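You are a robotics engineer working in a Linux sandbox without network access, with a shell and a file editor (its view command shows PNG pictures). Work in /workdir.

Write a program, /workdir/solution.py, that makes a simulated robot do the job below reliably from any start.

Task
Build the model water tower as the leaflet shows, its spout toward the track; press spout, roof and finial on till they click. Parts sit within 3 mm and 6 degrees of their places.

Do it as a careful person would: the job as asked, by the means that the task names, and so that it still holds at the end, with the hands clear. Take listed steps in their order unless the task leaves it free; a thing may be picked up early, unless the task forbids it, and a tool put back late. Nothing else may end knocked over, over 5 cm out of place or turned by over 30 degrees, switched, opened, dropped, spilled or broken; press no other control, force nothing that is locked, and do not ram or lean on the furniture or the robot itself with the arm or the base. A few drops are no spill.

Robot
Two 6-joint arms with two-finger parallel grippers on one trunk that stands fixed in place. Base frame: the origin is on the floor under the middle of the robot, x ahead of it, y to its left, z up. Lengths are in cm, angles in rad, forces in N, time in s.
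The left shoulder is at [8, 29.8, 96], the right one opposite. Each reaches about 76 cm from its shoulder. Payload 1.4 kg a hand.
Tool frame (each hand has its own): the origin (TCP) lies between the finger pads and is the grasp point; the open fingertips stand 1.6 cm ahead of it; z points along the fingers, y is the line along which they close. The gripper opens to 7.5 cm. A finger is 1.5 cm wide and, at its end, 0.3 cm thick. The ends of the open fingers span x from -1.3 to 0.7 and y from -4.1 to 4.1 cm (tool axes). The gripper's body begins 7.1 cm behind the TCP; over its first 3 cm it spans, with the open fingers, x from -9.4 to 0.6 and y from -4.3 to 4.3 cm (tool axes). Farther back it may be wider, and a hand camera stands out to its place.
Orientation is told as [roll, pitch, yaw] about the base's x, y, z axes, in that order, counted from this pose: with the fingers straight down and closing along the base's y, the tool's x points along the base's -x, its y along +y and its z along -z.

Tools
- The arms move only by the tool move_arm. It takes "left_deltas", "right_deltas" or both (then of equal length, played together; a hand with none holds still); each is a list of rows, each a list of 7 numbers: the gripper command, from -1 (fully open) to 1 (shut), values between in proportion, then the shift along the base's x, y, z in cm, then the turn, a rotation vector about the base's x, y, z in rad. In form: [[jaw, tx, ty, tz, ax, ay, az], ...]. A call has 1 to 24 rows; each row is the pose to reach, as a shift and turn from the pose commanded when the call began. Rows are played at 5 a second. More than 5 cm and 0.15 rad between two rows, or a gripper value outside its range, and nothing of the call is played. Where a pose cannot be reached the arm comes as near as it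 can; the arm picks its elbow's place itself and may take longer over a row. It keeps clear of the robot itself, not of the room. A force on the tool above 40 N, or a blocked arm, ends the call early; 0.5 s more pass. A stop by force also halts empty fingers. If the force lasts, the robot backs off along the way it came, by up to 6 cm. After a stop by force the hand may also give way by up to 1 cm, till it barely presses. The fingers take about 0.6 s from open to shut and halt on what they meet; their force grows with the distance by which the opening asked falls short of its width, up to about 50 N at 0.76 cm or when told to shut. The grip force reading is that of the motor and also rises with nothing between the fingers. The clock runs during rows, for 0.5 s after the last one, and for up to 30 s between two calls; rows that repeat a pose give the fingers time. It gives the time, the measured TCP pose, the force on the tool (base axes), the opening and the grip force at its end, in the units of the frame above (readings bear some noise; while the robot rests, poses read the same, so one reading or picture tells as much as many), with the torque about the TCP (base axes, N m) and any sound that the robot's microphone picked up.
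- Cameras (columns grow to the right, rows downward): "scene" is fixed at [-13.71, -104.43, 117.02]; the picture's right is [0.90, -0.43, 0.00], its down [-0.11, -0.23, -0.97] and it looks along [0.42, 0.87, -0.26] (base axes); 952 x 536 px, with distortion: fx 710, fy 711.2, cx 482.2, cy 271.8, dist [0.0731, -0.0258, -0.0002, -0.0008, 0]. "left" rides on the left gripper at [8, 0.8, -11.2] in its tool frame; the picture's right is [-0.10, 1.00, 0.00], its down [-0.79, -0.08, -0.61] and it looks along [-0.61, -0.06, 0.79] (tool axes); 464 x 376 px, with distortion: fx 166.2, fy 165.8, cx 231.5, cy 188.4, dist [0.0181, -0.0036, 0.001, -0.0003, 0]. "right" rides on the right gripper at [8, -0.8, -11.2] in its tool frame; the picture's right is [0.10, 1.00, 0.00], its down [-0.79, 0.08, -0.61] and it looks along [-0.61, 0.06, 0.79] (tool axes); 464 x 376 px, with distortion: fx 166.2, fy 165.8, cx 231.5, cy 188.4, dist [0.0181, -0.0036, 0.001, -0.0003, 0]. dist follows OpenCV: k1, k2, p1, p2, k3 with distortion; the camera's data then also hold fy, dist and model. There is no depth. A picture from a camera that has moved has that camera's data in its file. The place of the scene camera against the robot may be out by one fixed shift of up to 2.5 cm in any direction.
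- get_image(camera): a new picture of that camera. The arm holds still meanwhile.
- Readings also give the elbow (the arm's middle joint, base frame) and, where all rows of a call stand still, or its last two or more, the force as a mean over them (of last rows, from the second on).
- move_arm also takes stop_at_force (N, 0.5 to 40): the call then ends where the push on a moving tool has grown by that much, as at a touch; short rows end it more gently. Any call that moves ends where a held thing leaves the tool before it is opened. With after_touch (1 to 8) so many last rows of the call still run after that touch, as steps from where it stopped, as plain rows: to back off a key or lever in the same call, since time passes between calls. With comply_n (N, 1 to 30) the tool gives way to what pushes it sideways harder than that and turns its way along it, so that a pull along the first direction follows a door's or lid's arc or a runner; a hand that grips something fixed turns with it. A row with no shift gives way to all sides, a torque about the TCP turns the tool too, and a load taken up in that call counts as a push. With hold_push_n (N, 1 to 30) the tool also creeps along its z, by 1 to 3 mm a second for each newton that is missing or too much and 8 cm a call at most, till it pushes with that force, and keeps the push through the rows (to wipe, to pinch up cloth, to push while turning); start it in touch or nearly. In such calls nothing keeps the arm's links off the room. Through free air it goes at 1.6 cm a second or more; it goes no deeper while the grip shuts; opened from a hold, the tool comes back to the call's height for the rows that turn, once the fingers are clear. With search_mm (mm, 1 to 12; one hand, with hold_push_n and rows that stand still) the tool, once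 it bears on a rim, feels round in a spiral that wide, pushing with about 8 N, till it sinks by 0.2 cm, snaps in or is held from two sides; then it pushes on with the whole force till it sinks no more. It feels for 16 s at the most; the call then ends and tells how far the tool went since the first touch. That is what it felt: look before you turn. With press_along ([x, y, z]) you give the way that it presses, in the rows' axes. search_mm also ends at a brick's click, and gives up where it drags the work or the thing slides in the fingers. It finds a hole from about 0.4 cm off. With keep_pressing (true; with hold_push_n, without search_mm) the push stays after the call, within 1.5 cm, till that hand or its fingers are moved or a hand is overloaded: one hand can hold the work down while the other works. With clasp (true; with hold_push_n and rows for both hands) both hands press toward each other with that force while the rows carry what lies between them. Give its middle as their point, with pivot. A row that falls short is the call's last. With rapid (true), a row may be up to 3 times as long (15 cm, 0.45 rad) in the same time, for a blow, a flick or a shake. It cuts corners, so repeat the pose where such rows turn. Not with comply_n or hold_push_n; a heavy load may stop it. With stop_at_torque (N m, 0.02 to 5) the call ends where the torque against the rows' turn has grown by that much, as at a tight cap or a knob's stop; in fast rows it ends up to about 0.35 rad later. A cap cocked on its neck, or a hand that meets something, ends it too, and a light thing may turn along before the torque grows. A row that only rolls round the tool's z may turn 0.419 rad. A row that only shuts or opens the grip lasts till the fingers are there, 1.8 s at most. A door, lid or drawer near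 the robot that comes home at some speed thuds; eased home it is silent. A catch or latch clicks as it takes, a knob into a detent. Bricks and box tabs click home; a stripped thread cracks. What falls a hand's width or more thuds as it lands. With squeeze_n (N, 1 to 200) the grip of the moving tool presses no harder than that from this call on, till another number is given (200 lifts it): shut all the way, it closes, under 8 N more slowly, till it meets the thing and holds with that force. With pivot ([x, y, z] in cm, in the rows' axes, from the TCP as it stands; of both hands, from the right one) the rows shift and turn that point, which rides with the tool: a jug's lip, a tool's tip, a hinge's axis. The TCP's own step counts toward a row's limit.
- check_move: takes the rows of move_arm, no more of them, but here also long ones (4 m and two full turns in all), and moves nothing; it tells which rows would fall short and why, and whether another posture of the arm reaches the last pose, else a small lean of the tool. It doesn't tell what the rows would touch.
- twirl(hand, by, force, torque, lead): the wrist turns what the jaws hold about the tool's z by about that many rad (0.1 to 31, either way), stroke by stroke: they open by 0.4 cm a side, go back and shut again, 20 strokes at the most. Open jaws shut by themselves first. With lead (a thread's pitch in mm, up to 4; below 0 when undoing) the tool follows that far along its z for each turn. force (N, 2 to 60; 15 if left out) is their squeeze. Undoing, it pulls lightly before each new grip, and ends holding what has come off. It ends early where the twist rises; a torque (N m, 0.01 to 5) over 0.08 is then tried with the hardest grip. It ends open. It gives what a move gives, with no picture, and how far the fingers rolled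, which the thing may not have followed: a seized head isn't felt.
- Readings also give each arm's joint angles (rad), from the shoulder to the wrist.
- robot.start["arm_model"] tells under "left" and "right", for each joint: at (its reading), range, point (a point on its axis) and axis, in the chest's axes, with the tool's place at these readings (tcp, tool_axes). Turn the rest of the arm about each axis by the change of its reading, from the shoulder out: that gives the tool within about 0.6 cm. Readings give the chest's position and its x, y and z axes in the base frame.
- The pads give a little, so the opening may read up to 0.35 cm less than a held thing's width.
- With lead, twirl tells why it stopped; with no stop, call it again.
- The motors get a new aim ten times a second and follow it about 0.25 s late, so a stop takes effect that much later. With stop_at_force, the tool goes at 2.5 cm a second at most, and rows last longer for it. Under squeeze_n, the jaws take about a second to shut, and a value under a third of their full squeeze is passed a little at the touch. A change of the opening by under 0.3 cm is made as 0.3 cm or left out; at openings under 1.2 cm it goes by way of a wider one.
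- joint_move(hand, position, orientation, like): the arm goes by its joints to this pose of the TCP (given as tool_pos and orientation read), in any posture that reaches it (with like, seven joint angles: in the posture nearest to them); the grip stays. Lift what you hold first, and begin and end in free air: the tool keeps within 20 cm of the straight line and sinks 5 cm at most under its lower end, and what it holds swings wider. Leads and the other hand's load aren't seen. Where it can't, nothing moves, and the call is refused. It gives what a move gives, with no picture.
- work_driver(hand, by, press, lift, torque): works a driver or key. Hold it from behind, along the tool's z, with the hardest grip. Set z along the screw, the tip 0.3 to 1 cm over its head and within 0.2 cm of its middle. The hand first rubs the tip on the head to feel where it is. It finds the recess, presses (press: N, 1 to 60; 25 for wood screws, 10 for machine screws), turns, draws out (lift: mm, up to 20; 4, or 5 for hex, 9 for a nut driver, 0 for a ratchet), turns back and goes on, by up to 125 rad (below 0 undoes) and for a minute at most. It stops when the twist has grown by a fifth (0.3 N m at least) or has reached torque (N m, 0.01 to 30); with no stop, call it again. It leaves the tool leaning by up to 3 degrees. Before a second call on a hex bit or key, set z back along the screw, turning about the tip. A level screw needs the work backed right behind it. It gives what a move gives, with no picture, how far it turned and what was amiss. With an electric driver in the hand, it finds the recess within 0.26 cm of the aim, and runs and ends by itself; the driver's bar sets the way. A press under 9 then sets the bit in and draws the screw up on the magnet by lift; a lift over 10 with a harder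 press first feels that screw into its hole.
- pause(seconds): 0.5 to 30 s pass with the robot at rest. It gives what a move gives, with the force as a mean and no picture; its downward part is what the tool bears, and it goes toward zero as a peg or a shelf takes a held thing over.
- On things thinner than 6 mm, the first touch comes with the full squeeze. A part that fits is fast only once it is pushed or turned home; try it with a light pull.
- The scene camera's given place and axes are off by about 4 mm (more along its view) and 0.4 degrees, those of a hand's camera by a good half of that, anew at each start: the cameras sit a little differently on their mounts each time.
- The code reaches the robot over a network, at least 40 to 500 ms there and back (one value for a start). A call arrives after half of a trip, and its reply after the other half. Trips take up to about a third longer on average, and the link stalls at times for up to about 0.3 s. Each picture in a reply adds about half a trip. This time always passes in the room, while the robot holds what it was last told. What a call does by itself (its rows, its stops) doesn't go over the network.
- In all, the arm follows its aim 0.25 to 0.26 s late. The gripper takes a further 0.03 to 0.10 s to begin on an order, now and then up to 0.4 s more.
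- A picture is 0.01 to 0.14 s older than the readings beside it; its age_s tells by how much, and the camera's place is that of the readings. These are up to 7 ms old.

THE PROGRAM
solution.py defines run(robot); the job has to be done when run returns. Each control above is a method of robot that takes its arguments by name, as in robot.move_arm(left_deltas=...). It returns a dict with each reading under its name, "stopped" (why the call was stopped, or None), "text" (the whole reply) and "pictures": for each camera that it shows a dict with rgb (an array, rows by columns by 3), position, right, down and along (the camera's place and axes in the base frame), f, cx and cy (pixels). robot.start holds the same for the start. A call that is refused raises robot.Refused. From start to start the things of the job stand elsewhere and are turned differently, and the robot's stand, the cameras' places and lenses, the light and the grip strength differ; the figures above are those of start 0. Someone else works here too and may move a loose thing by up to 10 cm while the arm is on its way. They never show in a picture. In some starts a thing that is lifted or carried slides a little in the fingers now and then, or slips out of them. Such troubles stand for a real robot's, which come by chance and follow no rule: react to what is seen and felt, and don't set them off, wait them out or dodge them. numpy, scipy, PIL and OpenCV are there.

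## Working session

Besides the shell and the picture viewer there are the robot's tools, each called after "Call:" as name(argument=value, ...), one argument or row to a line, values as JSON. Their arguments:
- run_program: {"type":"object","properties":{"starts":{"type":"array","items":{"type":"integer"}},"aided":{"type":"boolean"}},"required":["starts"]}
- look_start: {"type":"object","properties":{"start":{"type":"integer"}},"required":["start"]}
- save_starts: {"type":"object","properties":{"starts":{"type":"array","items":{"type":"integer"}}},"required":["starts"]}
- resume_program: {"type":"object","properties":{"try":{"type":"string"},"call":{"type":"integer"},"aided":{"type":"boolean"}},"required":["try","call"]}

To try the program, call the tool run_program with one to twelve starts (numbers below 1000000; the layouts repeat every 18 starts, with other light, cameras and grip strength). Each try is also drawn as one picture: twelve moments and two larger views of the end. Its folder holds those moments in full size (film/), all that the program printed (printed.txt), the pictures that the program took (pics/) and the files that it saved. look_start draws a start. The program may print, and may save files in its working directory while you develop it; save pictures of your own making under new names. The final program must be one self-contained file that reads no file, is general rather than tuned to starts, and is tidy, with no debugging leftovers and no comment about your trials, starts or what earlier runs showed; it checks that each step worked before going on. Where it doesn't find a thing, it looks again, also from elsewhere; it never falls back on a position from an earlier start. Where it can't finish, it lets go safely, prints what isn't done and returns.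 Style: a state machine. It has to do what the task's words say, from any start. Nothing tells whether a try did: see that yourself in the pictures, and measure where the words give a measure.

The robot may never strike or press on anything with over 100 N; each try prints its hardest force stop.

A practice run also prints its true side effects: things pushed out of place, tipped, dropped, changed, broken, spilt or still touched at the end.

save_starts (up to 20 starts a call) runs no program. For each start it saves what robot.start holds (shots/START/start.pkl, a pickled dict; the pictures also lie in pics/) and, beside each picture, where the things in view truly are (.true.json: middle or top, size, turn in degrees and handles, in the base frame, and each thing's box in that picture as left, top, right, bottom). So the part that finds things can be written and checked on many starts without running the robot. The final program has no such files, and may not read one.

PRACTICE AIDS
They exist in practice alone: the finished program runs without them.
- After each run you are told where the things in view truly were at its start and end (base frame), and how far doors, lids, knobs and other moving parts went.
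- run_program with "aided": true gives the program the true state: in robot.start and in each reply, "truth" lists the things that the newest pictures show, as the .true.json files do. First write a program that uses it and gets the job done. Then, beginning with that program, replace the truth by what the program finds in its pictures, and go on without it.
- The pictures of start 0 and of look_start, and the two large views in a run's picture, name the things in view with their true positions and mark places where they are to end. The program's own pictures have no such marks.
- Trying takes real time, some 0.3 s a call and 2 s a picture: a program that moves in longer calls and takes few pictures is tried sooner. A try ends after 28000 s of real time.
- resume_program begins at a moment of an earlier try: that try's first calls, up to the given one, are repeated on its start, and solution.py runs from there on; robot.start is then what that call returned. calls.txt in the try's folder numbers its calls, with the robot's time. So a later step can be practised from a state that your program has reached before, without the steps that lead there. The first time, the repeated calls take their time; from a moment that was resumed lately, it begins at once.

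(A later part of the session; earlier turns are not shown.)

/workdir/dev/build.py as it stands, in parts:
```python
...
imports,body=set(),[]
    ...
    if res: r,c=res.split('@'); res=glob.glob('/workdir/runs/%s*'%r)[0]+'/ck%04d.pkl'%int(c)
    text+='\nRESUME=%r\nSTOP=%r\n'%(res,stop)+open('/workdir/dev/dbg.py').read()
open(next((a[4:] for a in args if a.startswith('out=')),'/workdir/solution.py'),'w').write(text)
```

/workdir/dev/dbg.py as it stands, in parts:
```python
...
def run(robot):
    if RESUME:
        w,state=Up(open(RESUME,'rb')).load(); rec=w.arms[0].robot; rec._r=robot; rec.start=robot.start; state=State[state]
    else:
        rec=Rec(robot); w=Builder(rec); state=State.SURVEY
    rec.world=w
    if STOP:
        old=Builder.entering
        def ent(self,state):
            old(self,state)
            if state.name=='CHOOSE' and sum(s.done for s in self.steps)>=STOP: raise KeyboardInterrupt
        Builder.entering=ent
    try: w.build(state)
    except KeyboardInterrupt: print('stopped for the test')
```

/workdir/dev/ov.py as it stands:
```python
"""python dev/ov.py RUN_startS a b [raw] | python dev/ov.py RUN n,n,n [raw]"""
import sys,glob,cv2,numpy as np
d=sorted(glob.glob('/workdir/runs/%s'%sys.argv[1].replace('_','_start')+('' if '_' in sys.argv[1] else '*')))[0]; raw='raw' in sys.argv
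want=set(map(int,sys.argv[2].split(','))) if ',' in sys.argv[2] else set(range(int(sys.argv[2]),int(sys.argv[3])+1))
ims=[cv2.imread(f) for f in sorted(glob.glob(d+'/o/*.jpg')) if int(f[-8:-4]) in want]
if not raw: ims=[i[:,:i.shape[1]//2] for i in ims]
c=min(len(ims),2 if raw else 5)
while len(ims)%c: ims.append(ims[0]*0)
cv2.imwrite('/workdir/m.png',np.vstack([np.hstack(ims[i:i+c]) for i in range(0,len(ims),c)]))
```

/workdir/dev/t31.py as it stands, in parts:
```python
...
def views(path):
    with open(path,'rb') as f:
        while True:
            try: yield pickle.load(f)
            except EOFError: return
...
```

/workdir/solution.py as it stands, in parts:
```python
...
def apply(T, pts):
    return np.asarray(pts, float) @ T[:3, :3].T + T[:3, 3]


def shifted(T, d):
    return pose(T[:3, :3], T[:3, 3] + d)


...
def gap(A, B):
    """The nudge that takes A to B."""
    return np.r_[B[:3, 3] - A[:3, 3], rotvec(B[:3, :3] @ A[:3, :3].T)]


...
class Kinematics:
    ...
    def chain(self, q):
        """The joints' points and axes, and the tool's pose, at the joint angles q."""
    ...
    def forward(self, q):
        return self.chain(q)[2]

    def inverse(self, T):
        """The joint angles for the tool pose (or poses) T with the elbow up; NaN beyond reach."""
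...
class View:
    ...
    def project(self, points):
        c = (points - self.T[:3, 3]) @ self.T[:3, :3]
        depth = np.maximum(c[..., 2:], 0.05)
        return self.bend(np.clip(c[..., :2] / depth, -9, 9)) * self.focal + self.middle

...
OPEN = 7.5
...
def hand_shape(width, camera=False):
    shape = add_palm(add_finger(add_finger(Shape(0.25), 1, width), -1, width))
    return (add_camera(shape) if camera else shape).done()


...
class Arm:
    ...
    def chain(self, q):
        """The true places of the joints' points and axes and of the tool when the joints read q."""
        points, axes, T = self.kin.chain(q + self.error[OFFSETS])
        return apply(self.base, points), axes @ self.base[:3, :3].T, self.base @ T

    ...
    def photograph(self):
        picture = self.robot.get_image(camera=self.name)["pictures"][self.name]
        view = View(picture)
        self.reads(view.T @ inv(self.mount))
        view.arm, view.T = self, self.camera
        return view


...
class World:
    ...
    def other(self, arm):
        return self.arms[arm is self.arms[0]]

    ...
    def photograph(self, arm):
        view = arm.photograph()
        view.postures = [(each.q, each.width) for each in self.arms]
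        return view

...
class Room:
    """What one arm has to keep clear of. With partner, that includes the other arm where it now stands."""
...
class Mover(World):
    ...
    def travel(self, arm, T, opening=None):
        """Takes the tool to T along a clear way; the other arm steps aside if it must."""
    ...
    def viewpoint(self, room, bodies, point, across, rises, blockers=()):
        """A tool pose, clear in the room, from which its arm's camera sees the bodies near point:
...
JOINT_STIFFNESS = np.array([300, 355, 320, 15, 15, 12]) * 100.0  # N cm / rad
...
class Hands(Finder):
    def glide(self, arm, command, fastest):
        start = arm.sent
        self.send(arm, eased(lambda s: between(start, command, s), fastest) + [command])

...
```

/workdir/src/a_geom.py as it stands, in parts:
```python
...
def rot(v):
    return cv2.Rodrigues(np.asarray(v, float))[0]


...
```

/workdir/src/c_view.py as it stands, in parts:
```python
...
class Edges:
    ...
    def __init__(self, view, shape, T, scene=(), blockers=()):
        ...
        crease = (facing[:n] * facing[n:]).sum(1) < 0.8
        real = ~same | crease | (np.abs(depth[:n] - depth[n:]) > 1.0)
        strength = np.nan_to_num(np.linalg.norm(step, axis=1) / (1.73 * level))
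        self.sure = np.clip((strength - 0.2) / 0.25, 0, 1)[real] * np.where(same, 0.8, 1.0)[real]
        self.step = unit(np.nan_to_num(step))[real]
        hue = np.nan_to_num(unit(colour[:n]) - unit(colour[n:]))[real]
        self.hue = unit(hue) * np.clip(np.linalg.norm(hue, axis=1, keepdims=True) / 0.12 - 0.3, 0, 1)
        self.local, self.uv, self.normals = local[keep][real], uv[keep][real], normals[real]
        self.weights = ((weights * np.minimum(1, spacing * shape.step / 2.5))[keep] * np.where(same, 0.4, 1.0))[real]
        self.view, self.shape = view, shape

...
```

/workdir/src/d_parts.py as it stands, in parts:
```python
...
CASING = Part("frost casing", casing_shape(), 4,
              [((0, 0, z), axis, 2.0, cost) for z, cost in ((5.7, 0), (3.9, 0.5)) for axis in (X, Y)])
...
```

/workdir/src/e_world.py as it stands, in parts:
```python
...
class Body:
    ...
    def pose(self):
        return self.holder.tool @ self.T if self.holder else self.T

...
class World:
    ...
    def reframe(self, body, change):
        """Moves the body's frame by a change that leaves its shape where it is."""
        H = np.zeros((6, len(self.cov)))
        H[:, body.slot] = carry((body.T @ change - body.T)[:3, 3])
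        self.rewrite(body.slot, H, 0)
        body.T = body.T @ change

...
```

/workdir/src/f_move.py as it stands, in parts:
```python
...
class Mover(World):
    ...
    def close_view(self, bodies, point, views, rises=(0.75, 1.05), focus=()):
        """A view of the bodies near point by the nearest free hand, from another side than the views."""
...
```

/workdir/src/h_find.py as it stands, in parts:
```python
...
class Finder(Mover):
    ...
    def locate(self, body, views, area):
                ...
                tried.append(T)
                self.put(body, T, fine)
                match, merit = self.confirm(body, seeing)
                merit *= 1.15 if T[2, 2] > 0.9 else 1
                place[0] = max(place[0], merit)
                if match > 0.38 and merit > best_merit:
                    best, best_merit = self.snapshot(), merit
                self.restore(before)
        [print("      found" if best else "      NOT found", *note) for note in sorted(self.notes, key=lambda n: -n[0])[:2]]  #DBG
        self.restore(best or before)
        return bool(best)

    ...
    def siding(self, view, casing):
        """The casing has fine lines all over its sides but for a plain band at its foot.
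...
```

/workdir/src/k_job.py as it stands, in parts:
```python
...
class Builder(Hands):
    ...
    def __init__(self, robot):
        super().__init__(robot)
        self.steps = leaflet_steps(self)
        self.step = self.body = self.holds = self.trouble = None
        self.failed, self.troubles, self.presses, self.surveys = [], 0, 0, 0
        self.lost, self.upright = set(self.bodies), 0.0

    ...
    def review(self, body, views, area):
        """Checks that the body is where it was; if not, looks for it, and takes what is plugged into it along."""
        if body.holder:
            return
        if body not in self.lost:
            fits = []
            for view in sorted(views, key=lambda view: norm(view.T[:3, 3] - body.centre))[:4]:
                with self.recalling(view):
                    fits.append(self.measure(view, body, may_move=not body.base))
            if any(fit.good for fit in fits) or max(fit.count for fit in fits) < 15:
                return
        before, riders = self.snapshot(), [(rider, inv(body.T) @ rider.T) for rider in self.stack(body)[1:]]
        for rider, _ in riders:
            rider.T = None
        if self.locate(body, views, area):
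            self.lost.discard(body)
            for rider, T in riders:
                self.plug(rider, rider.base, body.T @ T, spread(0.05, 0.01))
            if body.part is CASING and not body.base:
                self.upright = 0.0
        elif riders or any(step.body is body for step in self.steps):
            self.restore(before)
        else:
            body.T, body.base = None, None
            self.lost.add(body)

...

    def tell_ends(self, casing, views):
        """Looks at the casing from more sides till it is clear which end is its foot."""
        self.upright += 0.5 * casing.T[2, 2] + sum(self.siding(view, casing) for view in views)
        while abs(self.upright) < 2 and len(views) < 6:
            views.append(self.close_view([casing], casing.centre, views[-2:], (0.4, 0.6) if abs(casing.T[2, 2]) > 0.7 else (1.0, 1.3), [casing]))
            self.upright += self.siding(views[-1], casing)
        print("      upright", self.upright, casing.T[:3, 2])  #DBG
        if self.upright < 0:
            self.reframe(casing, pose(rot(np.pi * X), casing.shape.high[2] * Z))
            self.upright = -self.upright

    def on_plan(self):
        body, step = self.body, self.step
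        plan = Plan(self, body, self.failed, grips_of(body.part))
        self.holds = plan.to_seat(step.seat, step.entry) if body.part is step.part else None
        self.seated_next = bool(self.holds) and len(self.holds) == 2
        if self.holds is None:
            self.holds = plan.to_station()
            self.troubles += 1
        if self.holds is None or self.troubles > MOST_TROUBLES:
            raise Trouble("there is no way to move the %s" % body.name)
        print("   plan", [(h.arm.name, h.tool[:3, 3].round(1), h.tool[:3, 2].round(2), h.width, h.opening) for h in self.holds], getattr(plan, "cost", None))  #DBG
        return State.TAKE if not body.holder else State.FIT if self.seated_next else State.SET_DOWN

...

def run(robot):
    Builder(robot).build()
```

View /workdir/m.png

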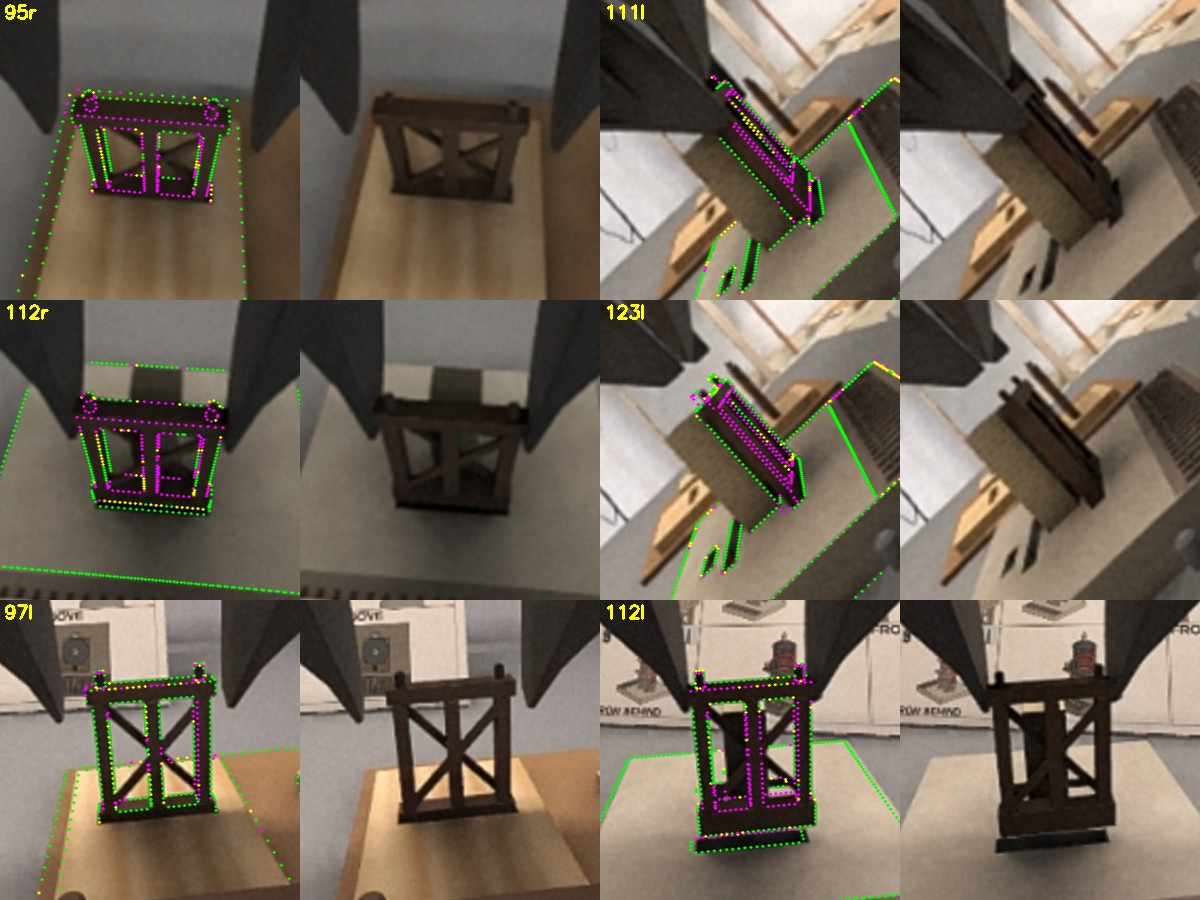

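```bash
cd /workdir && grep -n "siding\|upright\|rest " runs/019_start2/printed.txt | cut -c1-150; python - <<'EOF'
def sub(path, old, new, count=1):
    s=open(path).read(); assert old in s, (path, old); open(path,'w').write(s.replace(old,new,count))
sub('src/c_view.py','''        self.weights = ((weights * np.minimum(1, spacing * shape.step / 2.5))[keep] * np.where(same, 0.4, 1.0))[real]
''','''        faint = np.where(same, 0.4 * np.clip((level / 120) ** 2, 0.15, 1), 1.0)
        self.weights = ((weights * np.minimum(1, spacing * shape.step / 2.5))[keep] * faint)[real]
''')
s=open('src/k_job.py').read()
i=s.index('    def tell_ends('); j=s.index('    def on_plan(')
s=s[:i]+'''    def tell_ends(self, casing, views):
        """Looks at the casing from more sides till it is clear which end is its foot."""
        evidence = sum(self.siding(view, casing) for view in views)
        rises = (0.3, 0.5) if abs(casing.T[2, 2]) > 0.7 else (1.0, 1.3)
        while abs(evidence) < 1 and len(views) < 6:
            views.append(self.close_view([casing], casing.centre, views[-2:], rises, [casing]))
            evidence += self.siding(views[-1], casing)
        print("      upright", evidence, casing.T[:3, 2])  #DBG
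        if evidence + 0.4 * casing.T[2, 2] < 0:
            self.reframe(casing, pose(rot(np.pi * X), casing.shape.high[2] * Z))

'''+s[j:]
s=s.replace('''            if body.part is CASING and not body.base:
                self.upright = 0.0
''','').replace("self.lost, self.upright = set(self.bodies), 0.0","self.lost = set(self.bodies)")
open('src/k_job.py','w').write(s)
sub('src/h_find.py','for note in sorted(self.notes, key=lambda n: -n[0])[:2]]','for note in sorted(self.notes, key=lambda n: -n[0])[:2 * bool(part.pinches)]]')
sub('dev/dbg.py','''def run(robot):
''','''_print=print
def print(*a,**k):
    with open('log.txt','a') as f: _print(*a,file=f,**k)
    if a and isinstance(a[0],str) and not a[0].startswith((' ','==')): _print('#%d'%REC[0].n,*a,**k)
REC=[]
def run(robot):
''')
sub('dev/dbg.py','''    rec.world=w
''','''    rec.world=w; REC.append(rec)
''')
EOF
python dev/build.py
```

```text
36:      rest frost casing [ 0.    -0.    -0.    -0.002 -0.001  0.   ] 0.012629618102392324
37:      siding [0.021 0.064] [63. 96.]
38:      siding [0.026 0.055] [ 68. 104.]
40:      siding [0.016 0.053] [ 93. 104.]
41:      upright 2.222372295982227 [-0.003 -0.003  1.   ]
```

Call:
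run_program(
  starts=[0,2,7,13],
  aided=true,
)

```text
start 0: the program ran to its end; ended at 949 s after 611 calls; force stops 0; side effects: none; picture: runs/020_start0/film.png
truly, at the start (base frame, cm): water tower footing middle [56.7, 13.3, 73.0], turned -81.0 degrees; frost casing middle [36.3, -27.0, 73.0], turned -117.0 degrees; trestle bent middle [42.5, -8.5, 76.6], turned -90.0 degrees; trestle bent middle [52.5, -8.5, 76.6], turned -90.0 degrees; tank platform middle [42.0, 38.1, 74.2], turned -98.0 degrees; water tank middle [51.0, 43.3, 75.1], turned -146.0 degrees; tower ladder middle [52.5, -18.5, 79.2], turned -90.0 degrees; water spout middle [53.1, 29.2, 73.2], turned -66.0 degrees; tank roof middle [37.9, 26.2, 74.3], turned 69.0 degrees; roof finial middle [51.3, 37.0, 73.2], turned 170.0 degrees; tank parts rack middle [47.5, 36.6, 72.8], turned -84.0 degrees; trestle parts rack middle [47.5, -13.0, 72.8], turned -90.0 degrees
truly, at the end (base frame, cm): water tower footing middle [56.7, 13.3, 73.0], turned -81.0 degrees; frost casing middle [58.5, 13.6, 76.7], turned -171.0 degrees; trestle bent middle [60.6, 13.9, 77.0], turned -81.0 degrees; trestle bent middle [56.4, 13.2, 77.0], turned -82.0 degrees; tank platform middle [57.7, 13.4, 81.0], turned -81.0 degrees; water tank middle [58.4, 13.5, 83.5], turned -167.0 degrees; tower ladder middle [62.1, 14.1, 79.6], turned -82.0 degrees; water spout middle [53.1, 12.5, 82.7], turned -78.0 degrees; tank roof middle [58.4, 13.5, 87.2], turned -27.0 degrees; roof finial middle [58.4, 13.5, 89.4], turned 107.0 degrees; tank parts rack middle [47.5, 36.6, 72.8], turned -84.0 degrees; trestle parts rack middle [47.5, -13.0, 72.8], turned -90.0 degrees
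#389 the spout was not heard to click
#611 the water tower is built

start 2: the program ran to its end; ended at 1345 s after 924 calls; force stops 0; side effects: none; picture: runs/020_start2/film.png
truly, at the start (base frame, cm): water tower footing middle [40.4, -8.3, 73.0], turned -103.0 degrees; frost casing middle [37.8, -33.9, 76.1], turned 97.0 degrees; trestle bent middle [37.5, -28.5, 76.6], turned -90.0 degrees; trestle bent middle [47.5, -28.5, 76.6], turned -90.0 degrees; tank platform middle [40.8, 22.8, 74.4], turned 88.0 degrees; water tank middle [52.8, 18.1, 75.1], turned -106.0 degrees; tower ladder middle [47.5, -38.5, 79.2], turned -90.0 degrees; water spout middle [47.0, 21.6, 73.2], turned -126.0 degrees; tank roof middle [39.6, 5.6, 74.2], turned 79.0 degrees; trestle parts rack middle [42.5, -33.0, 72.8], turned -90.0 degrees; tank parts rack middle [45.5, 15.0, 72.8], turned -106.0 degrees
truly, at the end (base frame, cm): water tower footing middle [40.4, -8.2, 73.0], turned -103.0 degrees; frost casing middle [42.2, -8.6, 76.7], turned 167.0 degrees; trestle bent middle [44.3, -9.1, 77.0], turned -103.0 degrees; trestle bent middle [40.1, -8.2, 77.0], turned -103.0 degrees; tank platform middle [41.5, -8.5, 81.0], turned -103.0 degrees; water tank middle [42.2, -8.6, 83.5], turned -59.0 degrees; tower ladder middle [45.8, -9.5, 79.6], turned -103.0 degrees; water spout middle [36.9, -7.4, 82.6], turned -106.0 degrees; tank roof middle [42.2, -8.6, 87.2], turned -94.0 degrees; roof finial middle [42.2, -8.6, 89.4], turned 141.0 degrees; trestle parts rack middle [42.5, -33.0, 72.8], turned -90.0 degrees; tank parts rack middle [45.5, 15.0, 72.8], turned -106.0 degrees
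#116 fit: the plan for the right hand is out of date
#140 fit: the plan for the right hand is out of date
#183 fit: the plan for the right hand is out of date
#200 fit: the plan for the right hand is out of date
#205 fit: the plan for the right hand is out of date
#684 inspect: the ladder is not where it was
#721 take: the plan for the left hand is out of date
#736 take: the ladder is not where it was
#771 take: the plan for the left hand is out of date
#795 take: the fingers did not shut on the ladder as they should
#802 plan: there is no way to move the ladder
#810 inspect: the ladder is not where it was
#828 choose: the ladder is not where it was
#845 choose: the ladder is not where it was
#864 choose: the ladder is not where it was
#924 the water tower is built

start 7: the program ran to its end; ended at 1341 s after 891 calls; force stops 1, the hardest at 42 N; side effects: none; picture: runs/020_start7/film.png
truly, at the start (base frame, cm): water tower footing middle [34.5, 0.5, 73.0], turned -66.0 degrees; frost casing middle [37.9, -24.0, 76.1], turned -62.0 degrees; trestle bent middle [33.4, -18.8, 76.6], turned -86.0 degrees; trestle bent middle [43.3, -18.1, 76.6], turned -86.0 degrees; tank platform middle [27.4, 30.4, 74.1], turned -81.0 degrees; water tank middle [49.9, 33.3, 74.9], turned 169.0 degrees; tower ladder middle [44.0, -28.0, 79.2], turned -86.0 degrees; water spout middle [36.0, 15.6, 73.2], turned -116.0 degrees; tank roof middle [48.9, 15.7, 74.2], turned -23.0 degrees; roof finial middle [37.7, 36.6, 72.6], turned 23.0 degrees; tank parts rack middle [37.5, 26.0, 72.8], turned -90.0 degrees; water tower leaflet middle [65.7, 8.8, 85.3], turned -85.0 degrees; trestle parts rack middle [38.7, -22.9, 72.8], turned -86.0 degrees
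truly, at the end (base frame, cm): water tower footing middle [34.5, 0.4, 73.0], turned -66.0 degrees; frost casing middle [36.1, 1.2, 76.7], turned -156.0 degrees; trestle bent middle [38.3, 2.2, 77.0], turned 114.0 degrees; trestle bent middle [34.5, 0.4, 77.0], turned -66.0 degrees; tank platform middle [36.0, 1.1, 81.1], turned -66.0 degrees; water tank middle [49.9, 33.3, 74.9], turned 169.0 degrees; tower ladder middle [44.0, -28.0, 79.2], turned -86.0 degrees; water spout middle [31.7, -0.8, 82.8], turned -67.0 degrees; tank roof middle [48.9, 15.7, 74.2], turned -24.0 degrees; roof finial middle [37.7, 36.6, 72.6], turned 23.0 degrees; tank parts rack middle [37.5, 26.0, 72.8], turned -90.0 degrees; trestle parts rack middle [38.7, -22.9, 72.8], turned -86.0 degrees
#292 inspect: the platform is not where it was
#377 fit: the plan for the left hand is out of date
#379 fit: the left arm fell short
#420 fit: the plan for the left hand is out of date
#424 set_down: the left arm fell short
#462 fit: the bent is not where it was
#624 take: the spout is not where it was
#654 take: the spout is not where it was
#771 press: the left arm was stopped: stopped in row 3 (left hand): the force on the tool passed its limit at 42 N (the readings are from after the stop); the commanded pose is now the measured one
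#776 press: the spout is not where it was
#797 press: the spout is not where it was
#829 take: the spout is not where it was
#849 choose: the spout is not where it was
#867 choose: the spout is not where it was
#890 inspect: the spout is not where it was
#891 not done: spout, tank, roof, finial, ladder

start 13: the program ran to its end; ended at 1015 s after 627 calls; force stops 0; side effects: none; picture: runs/020_start13/film.png
truly, at the start (base frame, cm): water tower footing middle [39.2, 7.2, 73.0], turned -95.0 degrees; frost casing middle [34.8, -19.7, 76.1], turned -54.0 degrees; trestle bent middle [37.5, -13.5, 76.6], turned -90.0 degrees; trestle bent middle [47.5, -13.5, 76.6], turned -90.0 degrees; tank platform middle [34.1, 26.1, 73.4], turned -24.0 degrees; water tank middle [55.2, 38.8, 74.8], turned -124.0 degrees; tower ladder middle [47.5, -23.5, 79.2], turned -90.0 degrees; water spout middle [46.4, 39.1, 73.2], turned 162.0 degrees; tank roof middle [55.1, 25.7, 74.2], turned -166.0 degrees; roof finial middle [33.6, 40.5, 73.1], turned 91.0 degrees; tank parts rack middle [42.8, 30.4, 72.8], turned -85.0 degrees; trestle parts rack middle [42.5, -18.0, 72.8], turned -90.0 degrees; water tower leaflet middle [75.0, 0.6, 85.3], turned -86.0 degrees
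truly, at the end (base frame, cm): water tower footing middle [39.2, 7.2, 73.0], turned -95.0 degrees; frost casing middle [41.0, 7.1, 76.7], turned 85.0 degrees; trestle bent middle [43.1, 6.9, 77.0], turned -95.0 degrees; trestle bent middle [38.9, 7.3, 77.0], turned -95.0 degrees; tank platform middle [40.2, 7.1, 81.0], turned -95.0 degrees; water tank middle [41.0, 7.0, 83.5], turned 170.0 degrees; tower ladder middle [44.7, 6.7, 79.6], turned -94.0 degrees; water spout middle [35.6, 7.5, 82.6], turned -93.0 degrees; tank roof middle [41.0, 7.0, 87.2], turned 66.0 degrees; roof finial middle [41.0, 7.0, 89.4], turned -153.0 degrees; tank parts rack middle [42.7, 30.4, 72.8], turned -84.0 degrees; trestle parts rack middle [42.5, -18.0, 72.8], turned -90.0 degrees
#240 take: the spout is not where it was
#627 the water tower is built
```

```bash
cd /workdir; for s in 0 2 13; do echo "--- $s"; awk '/^== .* FIT spout/,/INSPECT tank/' runs/020_start$s/log.txt | grep -v "look\|grasp error\|truth\|CHOOSE" | cut -c1-130 | head -48; done; grep -h "TEXT" runs/020_start*/log.txt | cut -c1-80
```

```text
--- 0
== 348 FIT spout  cpu 143
  hover [0. 0. 0.] [-0.174  0.089  0.906 -0.001  0.001 -0.002]
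  hover [0. 0. 0.] [ 0.024  0.011  1.268  0.007 -0.007  0.004]
     over 0.05 sunk -0.00 tipped -0.012 [-0.7 -0.2  0.5]
     over 0.17 sunk 0.10 tipped -0.011 [0.7 0.1 1.8]
     over 0.29 sunk 0.50 tipped -0.013 [ 4.2  1.8 -0.3]
     over 0.41 sunk 0.51 tipped -0.013 [ 4.7  2.1 -0.6]
     over 0.53 sunk 0.56 tipped -0.011 [-3.9 -1.7  1.6]
     over 0.65 sunk 0.72 tipped -0.009 [-4.  -1.4  1.2]
   #387 TRUE MOVE spout [52.7 12.6 82.6] [53.2 12.6 82.8] -80.0 0
== 387 CHECK spout  cpu 145
  check [ 0.189 -0.094  0.019  0.002  0.016  0.012]
== 389 PRESS spout  cpu 146
the spout was not heard to click
== 389 INSPECT tank  cpu 146
--- 2
== 419 FIT spout  cpu 142
  hover [0. 0. 0.] [ 0.104  0.052  1.187 -0.004  0.001  0.004]
  hover [0. 0. 0.] [ 0.01   0.     1.064  0.003  0.    -0.003]
     over 0.05 sunk 0.04 tipped -0.003 [-0.7  0.4  1.4]
     over 0.17 sunk 0.15 tipped -0.003 [-0.8 -0.1  1.2]
     over 0.29 sunk 0.31 tipped -0.001 [-1.1  0.7  1.6]
     over 0.41 sunk 0.37 tipped -0.002 [ 0.1 -0.6  2. ]
     over 0.53 sunk 0.50 tipped -0.002 [-1.1 -1.1 -0.3]
     over 0.65 sunk 0.46 tipped -0.002 [-1.1 -0.2  1.8]
     over 0.77 sunk 0.64 tipped 0.017 [0.  0.3 1.4]
== 461 CHECK spout  cpu 145
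  check [ 0.021  0.008  0.178 -0.083 -0.034 -0.014]
== 463 PRESS spout  cpu 145
   plan [('right', array([41.9, -9.1, 84.4]), array([-0.23,  0.52, -0.82]), np.float64(6.783614129124338), 7.5)]
     push 4.0 [-2.8 -1.3  4. ] [ 0.05  -0.06   0.02  -0.004  0.     0.   ]
     push 8.0 [ 1.6 -0.1  9.1] [ 0.04  -0.08  -0.12  -0.008 -0.008  0.007]
     push 12.0 [ 2.4 -0.3 13.6] [ 0.05  -0.16  -0.22  -0.01  -0.009  0.008]
     push 16.0 [ 0.5 -1.6 18. ] [ 0.17  -0.21  -0.3   -0.011 -0.01   0.008]
     push 20.0 [-1.6 -2.  21.7] [ 0.16  -0.24  -0.38  -0.011 -0.015  0.011]
     push 24.0 [-1.2 -2.1 26. ] [ 0.22  -0.27  -0.44  -0.015 -0.014  0.012]
     push 28.0 [-0.2 -1.3 29.8] [ 0.08  -0.39  -0.67  -0.019 -0.006  0.014]
     push 32.0 [-1.2 -1.3 30.3] [ 0.03  -0.47  -1.01  -0.023 -0.002  0.015]
   #480 TEXT heard: snap
     push 36.0 [-0.4 -0.9 37.8] [-0.01  -0.53  -1.19  -0.025 -0.007  0.018]
   #481 TRUE MOVE platform [41.5 -8.4 81. ] [40.7 -8.2 81.1] -103.0 1
   #481 TRUE MOVE spout [36.9 -7.2 82.6] [36.2 -7.1 82.7] -106.0 1
   #483 TRUE MOVE platform [40.7 -8.2 81.1] [41.5 -8.4 81. ] -103.0 0
   #483 TRUE MOVE spout [36.1 -7.1 82.7] [36.9 -7.3 82.6] -106.0 0
== 483 CHECK spout  cpu 146
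  check [-0.027  0.01   0.081  0.011  0.014 -0.081]
== 485 INSPECT tank  cpu 146
--- 13
== 310 FIT spout  cpu 180
  hover [0. 0. 0.] [-0.022 -0.008  1.051  0.003  0.001 -0.002]
     over 0.05 sunk -0.03 tipped -0.000 [-0.9 -1.   1.5]
     over 0.17 sunk 0.03 tipped 0.003 [-1.6 -0.9  1.8]
     over 0.29 sunk 0.14 tipped 0.001 [-0.6 -0.2  1.6]
     over 0.41 sunk 0.45 tipped 0.001 [-1.6 -1.7  1.3]
     over 0.53 sunk 0.56 tipped 0.001 [ 0.6 -0.4  2.4]
     over 0.65 sunk 0.76 tipped 0.009 [-2.4 -0.6  1.7]
   #346 TRUE MOVE spout [35.3  7.6 82.6] [35.5  7.2 82.7] -89.0 5
== 346 CHECK spout  cpu 183
  check [ 0.014 -0.097  0.157  0.049 -0.069  0.006]
== 348 PRESS spout  cpu 183
   plan [('right', array([40.9,  5.9, 84.4]), array([-0.27,  0.65, -0.71]), np.float64(6.783614129124338), 7.5)]
     push 4.0 [1.5 1.1 3.8] [-0.15  -0.04  -0.05   0.001 -0.003 -0.005]
     push 8.0 [3.2 2.2 6.1] [-0.19  -0.2   -0.17  -0.007  0.    -0.003]
     push 12.0 [-2.6 -2.5  9.5] [-0.24  -0.18  -0.29  -0.012 -0.    -0.002]
     push 16.0 [-2.  -2.6 13.2] [-0.23  -0.19  -0.4   -0.016  0.004 -0.002]
     push 20.0 [ 1.1 -0.5 19.9] [-0.24  -0.26  -0.51  -0.011  0.002 -0.001]
     push 24.0 [-1.   0.5 24. ] [-0.28  -0.26  -0.65  -0.008  0.005 -0.001]
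     push 28.0 [ 0.  -0.5 26.4] [-0.39  -0.28  -0.86  -0.011  0.014  0.   ]
     push 32.0 [ 1.1 -0.1 29.2] [-0.46  -0.35  -1.34  -0.019  0.02  -0.001]
     push 36.0 [ 2.9 -0.5 36.4] [-0.51  -0.39  -1.53  -0.021  0.021 -0.007]
== 372 CHECK spout  cpu 184
  check [-0.082  0.009  0.18   0.006  0.007  0.103]
== 374 PRESS spout  cpu 184
   plan [('left', array([41.2,  8.2, 84.3]), array([-0.36, -0.59, -0.73]), np.float64(6.783614129124338), 7.5)]
     push 4.0 [-0.3  0.2  3.5] [-0.19  -0.06  -0.11   0.001  0.004  0.001]
     push 8.0 [-2.8 -0.2  6.5] [-0.02   0.12  -0.3    0.004 -0.001 -0.001]
     push 12.0 [ 0.8  0.4 11. ] [-0.19   0.16  -0.44  -0.     0.001 -0.003]
     push 16.0 [-0.2  0.  13.9] [-0.19   0.09  -0.53   0.001  0.003 -0.007]
     push 20.0 [-2.2  0.3 19.8] [-0.17   0.15  -0.64  -0.005  0.004 -0.007]
     push 24.0 [-2.4  0.  23.9] [-0.27   0.1   -0.73  -0.005  0.001 -0.007]
     push 28.0 [-1.2  0.2 28. ] [-0.22   0.1   -0.82  -0.008  0.003 -0.009]
     push 32.0 [-1.1  0.7 31.6] [-0.39   0.14  -1.05  -0.006  0.003 -0.009]
     push 36.0 [ 0.1  1.  32.4] [-0.42   0.22  -1.33  -0.005  0.01  -0.009]
== 396 CHECK spout  cpu 185
  check [-0.046 -0.049  0.155  0.03  -0.06   0.039]
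== 398 PRESS spout  cpu 185
   plan [('left', array([41. ,  7.8, 84.5]), array([-0.35, -0.55, -0.76]), np.float64(6.783614129124338), 7.5)]
     push 4.0 [-2.6  1.1  4.2] [ 0.04  -0.06  -0.11   0.005  0.005 -0.002]
     push 8.0 [ 2.3 -0.3  9.1] [ 0.01   0.07  -0.26   0.006 -0.    -0.004]
     push 12.0 [ 1.9 -0.3 13.8] [-0.04   0.11  -0.35   0.005 -0.005 -0.005]
     push 16.0 [ 3.7  0.1 17.8] [ 0.06   0.06  -0.44   0.008 -0.004 -0.009]
   #416 TEXT heard: snap
     push 20.0 [ 2.2  0.  22.8] [ 0.04   0.11  -0.56   0.005 -0.009 -0.009]
   #419 TRUE MOVE platform [39.6  7.1 81.1] [40.2  7.1 81. ] -94.0 0
   #419 TRUE MOVE spout [34.9  7.3 82.6] [35.6  7.3 82.6] -92.0 0
== 419 CHECK spout  cpu 185
   #486 TEXT heard: snap
   #552 TEXT heard: snap
   #416 TEXT heard: snap
   #515 TEXT heard: snap
   #570 TEXT heard: snap
   #480 TEXT heard: snap
   #579 TEXT heard: snap
   #674 TEXT heard: snap
   #771 TEXT left joints allow a turn about the tool's z of: [1.571, -2.618]
   #771 TEXT stopped in row 3 (left hand): the force on the tool passed its limi
```

```bash
cd /workdir && python dev/build.py 020_start13@348 && cat >> solution.py <<'EOF'
IMS=[]
def push(self, arm, point, most):
    start, snaps = arm.read, self.snaps; other=self.other(arm); rec=arm.robot
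    def command(force):
        q = arm.kin.inverse(shifted(start, min(arm.read[2, 3] - start[2, 3], 0) * Z))
        points, axes, _ = arm.chain(q)
        return arm.kin.forward(q - force * np.cross(axes, point - points)[:, 2] / JOINT_STIFFNESS)
    row=[]
    for force in (0,8,16,24,30,36):
        self.glide(arm, command(force), 0.4)
        v=self.photograph(other); m=v.project(apply(self.bodies[7].T,[0,-1,1])); sc=3.2
        row.append(cv2.warpAffine(v.rgb.astype(np.uint8),np.array([[-sc,0,200+sc*m[0]],[0,-sc,200+sc*m[1]]]),(400,400),flags=cv2.INTER_CUBIC))
        print("     push", force, arm.force, gap(start, arm.read), arm.width, [(rec.truth[k][0],rec.truth[k][2:]) for k in ('platform','spout')])
        if self.snaps > snaps: break
    while len(row)<6: row.append(row[0]*0)
    cv2.imwrite('press.png',np.vstack([np.hstack(row[:3]),np.hstack(row[3:])])[...,::-1])
    self.glide(arm, command(0), 0.5); raise KeyboardInterrupt
Hands.push=push
_reach=Hands.reach
def reach(self,body,hold,opening):
    _reach(self,body,hold,opening); arm=hold.arm; p=apply(self.bodies[7].T,[0,-1,1]); other=self.other(arm)
    T=self.viewpoint(Room(self,other),[self.bodies[7],body],p,[self.footing.T[:3,1],-self.footing.T[:3,1]],(0.1,0.3),[(hand_shape(6.8,True),arm.tool)])
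    self.travel(other,T,OPEN)
Hands.reach=reach
EOF
```

```text
(no output)
```

Call:
resume_program(
  try="020_start13",
  call=348,
  aided=true,
)

```text
start 13: the program ran to its end; ended at 622 s after 25 calls; force stops 0; side effects: tower deck is still touched; picture: runs/021_start13/film.png
truly, at the start (base frame, cm): water tower footing middle [39.2, 7.2, 73.0], turned -95.0 degrees; frost casing middle [34.8, -19.7, 76.1], turned -54.0 degrees; trestle bent middle [37.5, -13.5, 76.6], turned -90.0 degrees; trestle bent middle [47.5, -13.5, 76.6], turned -90.0 degrees; tank platform middle [34.1, 26.1, 73.4], turned -24.0 degrees; water tank middle [55.2, 38.8, 74.8], turned -124.0 degrees; tower ladder middle [47.5, -23.5, 79.2], turned -90.0 degrees; water spout middle [46.4, 39.1, 73.2], turned 162.0 degrees; tank roof middle [55.1, 25.7, 74.2], turned -166.0 degrees; roof finial middle [33.6, 40.5, 73.1], turned 91.0 degrees; tank parts rack middle [42.8, 30.4, 72.8], turned -85.0 degrees; trestle parts rack middle [42.5, -18.0, 72.8], turned -90.0 degrees; water tower leaflet middle [75.0, 0.6, 85.3], turned -86.0 degrees
truly, at the end (base frame, cm): water tower footing middle [39.2, 7.2, 73.0], turned -95.0 degrees; frost casing middle [41.0, 7.1, 76.7], turned 85.0 degrees; trestle bent middle [43.1, 6.9, 77.0], turned -95.0 degrees; trestle bent middle [38.9, 7.3, 77.0], turned -95.0 degrees; tank platform middle [40.3, 7.2, 81.0], turned -94.0 degrees; water tank middle [55.2, 38.8, 74.8], turned -124.0 degrees; tower ladder middle [47.5, -23.5, 79.2], turned -90.0 degrees; water spout middle [35.5, 7.5, 82.7], turned -91.0 degrees; tank roof middle [55.1, 25.7, 74.2], turned -166.0 degrees; roof finial middle [33.6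, 40.5, 73.1], turned 91.0 degrees; tank parts rack middle [42.7, 30.4, 72.8], turned -84.0 degrees; trestle parts rack middle [42.5, -18.0, 72.8], turned -90.0 degrees; water tower leaflet middle [75.0, 0.6, 85.3], turned -86.0 degrees
#373 stopped for the test
```

```bash
cd /workdir; grep "push\|TEXT" runs/021_start13/log.txt | sed 's/array//g'
```

```text
     push 0 [ 0.2 -1.2 -0.5] [-0.18   0.11   0.17   0.007  0.001 -0.002] 6.75 [(([40.2,  7.1, 81. ]), (-94.0, 0)), (([35.5,  7.3, 82.7]), (-92.0, 6))]
     push 8 [-1.1 -0.7  5.3] [-0.02  -0.13  -0.14  -0.013 -0.006  0.   ] 6.75 [(([40.5,  7.1, 81.1]), (-94.0, 2)), (([35.7,  7.2, 82.5]), (-92.0, 10))]
     push 16 [ 1.2  2.1 14.2] [-0.32  -0.22  -0.41  -0.014  0.006 -0.   ] 6.75 [(([40.1,  7.1, 81. ]), (-94.0, 1)), (([35.3,  7.3, 82.5]), (-93.0, 10))]
     push 24 [ 0.8  0.6 23.9] [-0.39  -0.25  -0.64  -0.011  0.002  0.003] 6.75 [(([40.1,  7.2, 81. ]), (-93.0, 1)), (([35.2,  7.3, 82.5]), (-93.0, 11))]
     push 30 [-1.1 -0.2 27.2] [-0.4   -0.42  -1.05  -0.02   0.016 -0.   ] 6.75 [(([40.2,  7.1, 81. ]), (-93.0, 1)), (([35.3,  7.3, 82.5]), (-93.0, 10))]
     push 36 [ 0.   1.  34.5] [-0.58  -0.37  -1.48  -0.023  0.017 -0.   ] 6.75 [(([40.2,  7.2, 81. ]), (-93.0, 1)), (([35.3,  7.3, 82.5]), (-93.0, 10))]
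```

View /workdir/runs/021_start13/press.png

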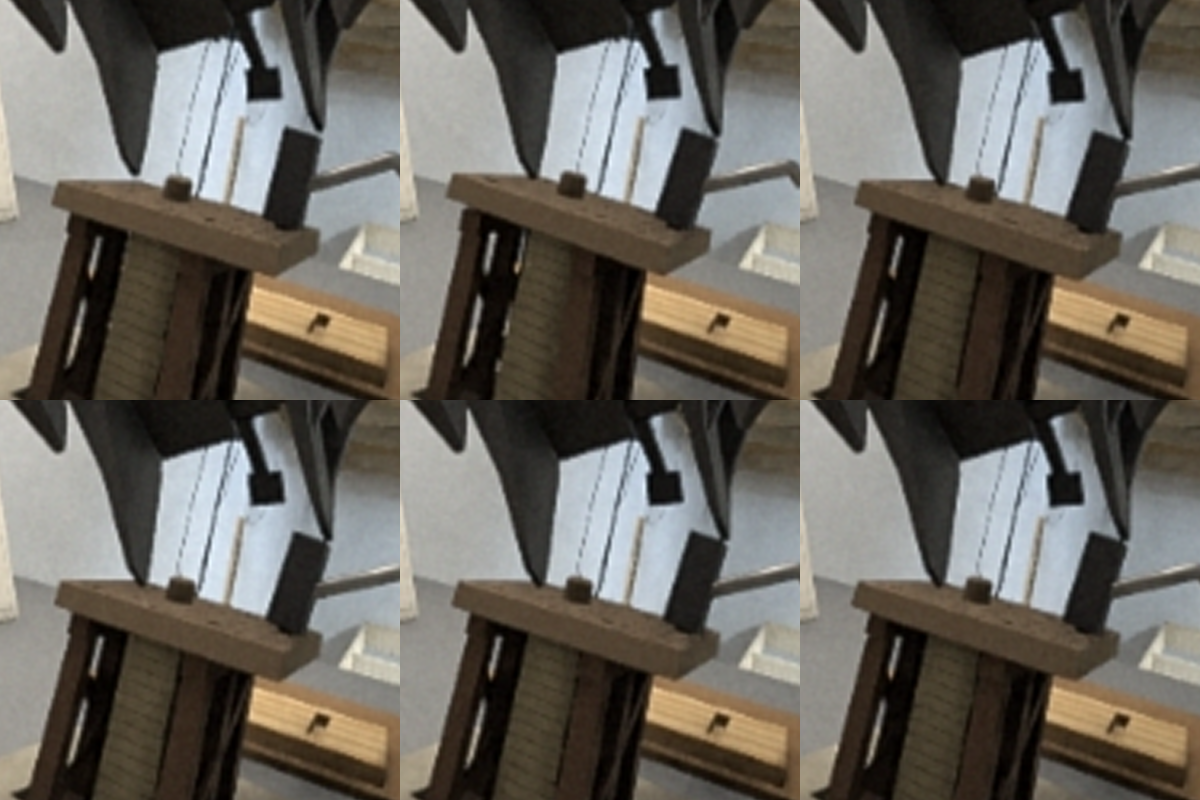

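```bash
cd /workdir && awk '/^== .* FIT bent/,/== 2[0-9][0-9] INSPECT/' runs/020_start2/log.txt | grep -v "grasp error\|truth\|CHOOSE" | sed 's/array//g; s/np.float64//g' | cut -c1-150 | head -40; python dev/ov.py 020_2 104 140
```

```text
== 93 FIT bent  cpu 94
   #97 look l tan[0.90/20] foo[0.70/232 s11] bent[0.71/59]
   #98 look r foo[0.56/242] tan[0.87/52] bent[0.56/127]
   #100 look l tan[0.87/20] foo[0.72/226] bent[0.63/52]
   #101 look r foo[0.78/296] tan[0.84/50] bent[!0.40/124 s40]
   #103 look l tan[0.92/20] foo[0.70/224] bent[0.60/54 s9]
   #104 look r foo[0.65/237] tan[0.84/44] bent[0.47/127]
   #106 look l tan[0.88/20] foo[0.72/224] bent[0.56/52 s10]
   #107 look r foo[0.80/290 s22] tan[0.80/48] bent[0.43/126]
  hover [0. 0. 0.] [ 0.192 -0.008  1.162 -0.005 -0.008 -0.007]
   #109 look l tan[0.87/20] foo[0.71/224] bent[0.61/48]
   #110 look r foo[0.79/283] tan[0.81/49] bent[0.50/127]
  hover [0. 0. 0.] [-0.118 -0.012  0.993  0.002  0.032 -0.008]
   #112 look l tan[0.86/20] foo[0.73/224] bent[0.51/53 s22]
   #113 look r foo[0.73/285] tan[0.83/49] bent[0.43/127 s22]
  hover [0. 0. 0.] [ 0.092  0.012  0.745  0.007  0.017 -0.017]
   #115 look l tan[0.83/20] foo[0.73/223] bent[0.64/51]
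   #116 look r foo[0.62/259] tan[0.83/48] bent[!0.33/135 s38]
fit: the plan for the right hand is out of date
== 116 RECOVER bent  cpu 96
== 117 SURVEY bent  cpu 96
      believed 2 ladder [ 47.618 -38.602  79.219] [-0.004 -0.005  1.   ] 0.44/132 0.29/64! 0.38/131! 0.41/75!
      found 30 ladder [65.232 19.41  78.638] [0.053 0.131 0.99 ] 0.49/37 0.36/21! 0.84/126!
      found 25 ladder [21.922 13.059 77.998] [0.096 0.035 0.995] 0.17/34! 0.62/98
== 136 PLAN bent  cpu 104
   plan [('right', ([33.1, -5.2, 92.4]), ([ 0.06, -0.18, -0.98]), (5.09), None), ('right', ([39.9, -8.2, 80.9]), ([ 0.01,  0.01, -1.  ]), (5.09), (6.7
== 136 FIT bent  cpu 104
   #139 look l tan[0.91/22] foo[0.72/229] bent[0.83/52 s15]
   #140 look r foo[0.56/254] tan[0.85/49] bent[0.56/123]
fit: the plan for the right hand is out of date
== 140 RECOVER bent  cpu 104
== 140 PLAN bent  cpu 104
   plan [('right', ([38.9, -8.1, 83.4]), ([ 0.02, -0.  , -1.  ]), (5.09), None), ('right', ([40.3, -8.2, 80.2]), ([-0.01,  0.  , -1.  ]), (5.09), (6.7
== 140 FIT bent  cpu 104
   #143 look l tan[0.89/22] foo[0.73/226] bent[0.72/59]
   #144 look r foo[0.53/238] tan[0.88/50] bent[0.54/126]
   #146 look l tan[0.91/22] foo[0.74/221] bent[0.61/51]
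   #147 look r foo[0.75/294] tan[0.82/51] bent[0.50/131]
   #149 look l tan[0.83/22] foo[0.72/219] bent[0.51/48 s14]
   #150 look r foo[0.65/263 s12] tan[0.80/51] bent[0.49/128 s10]
```

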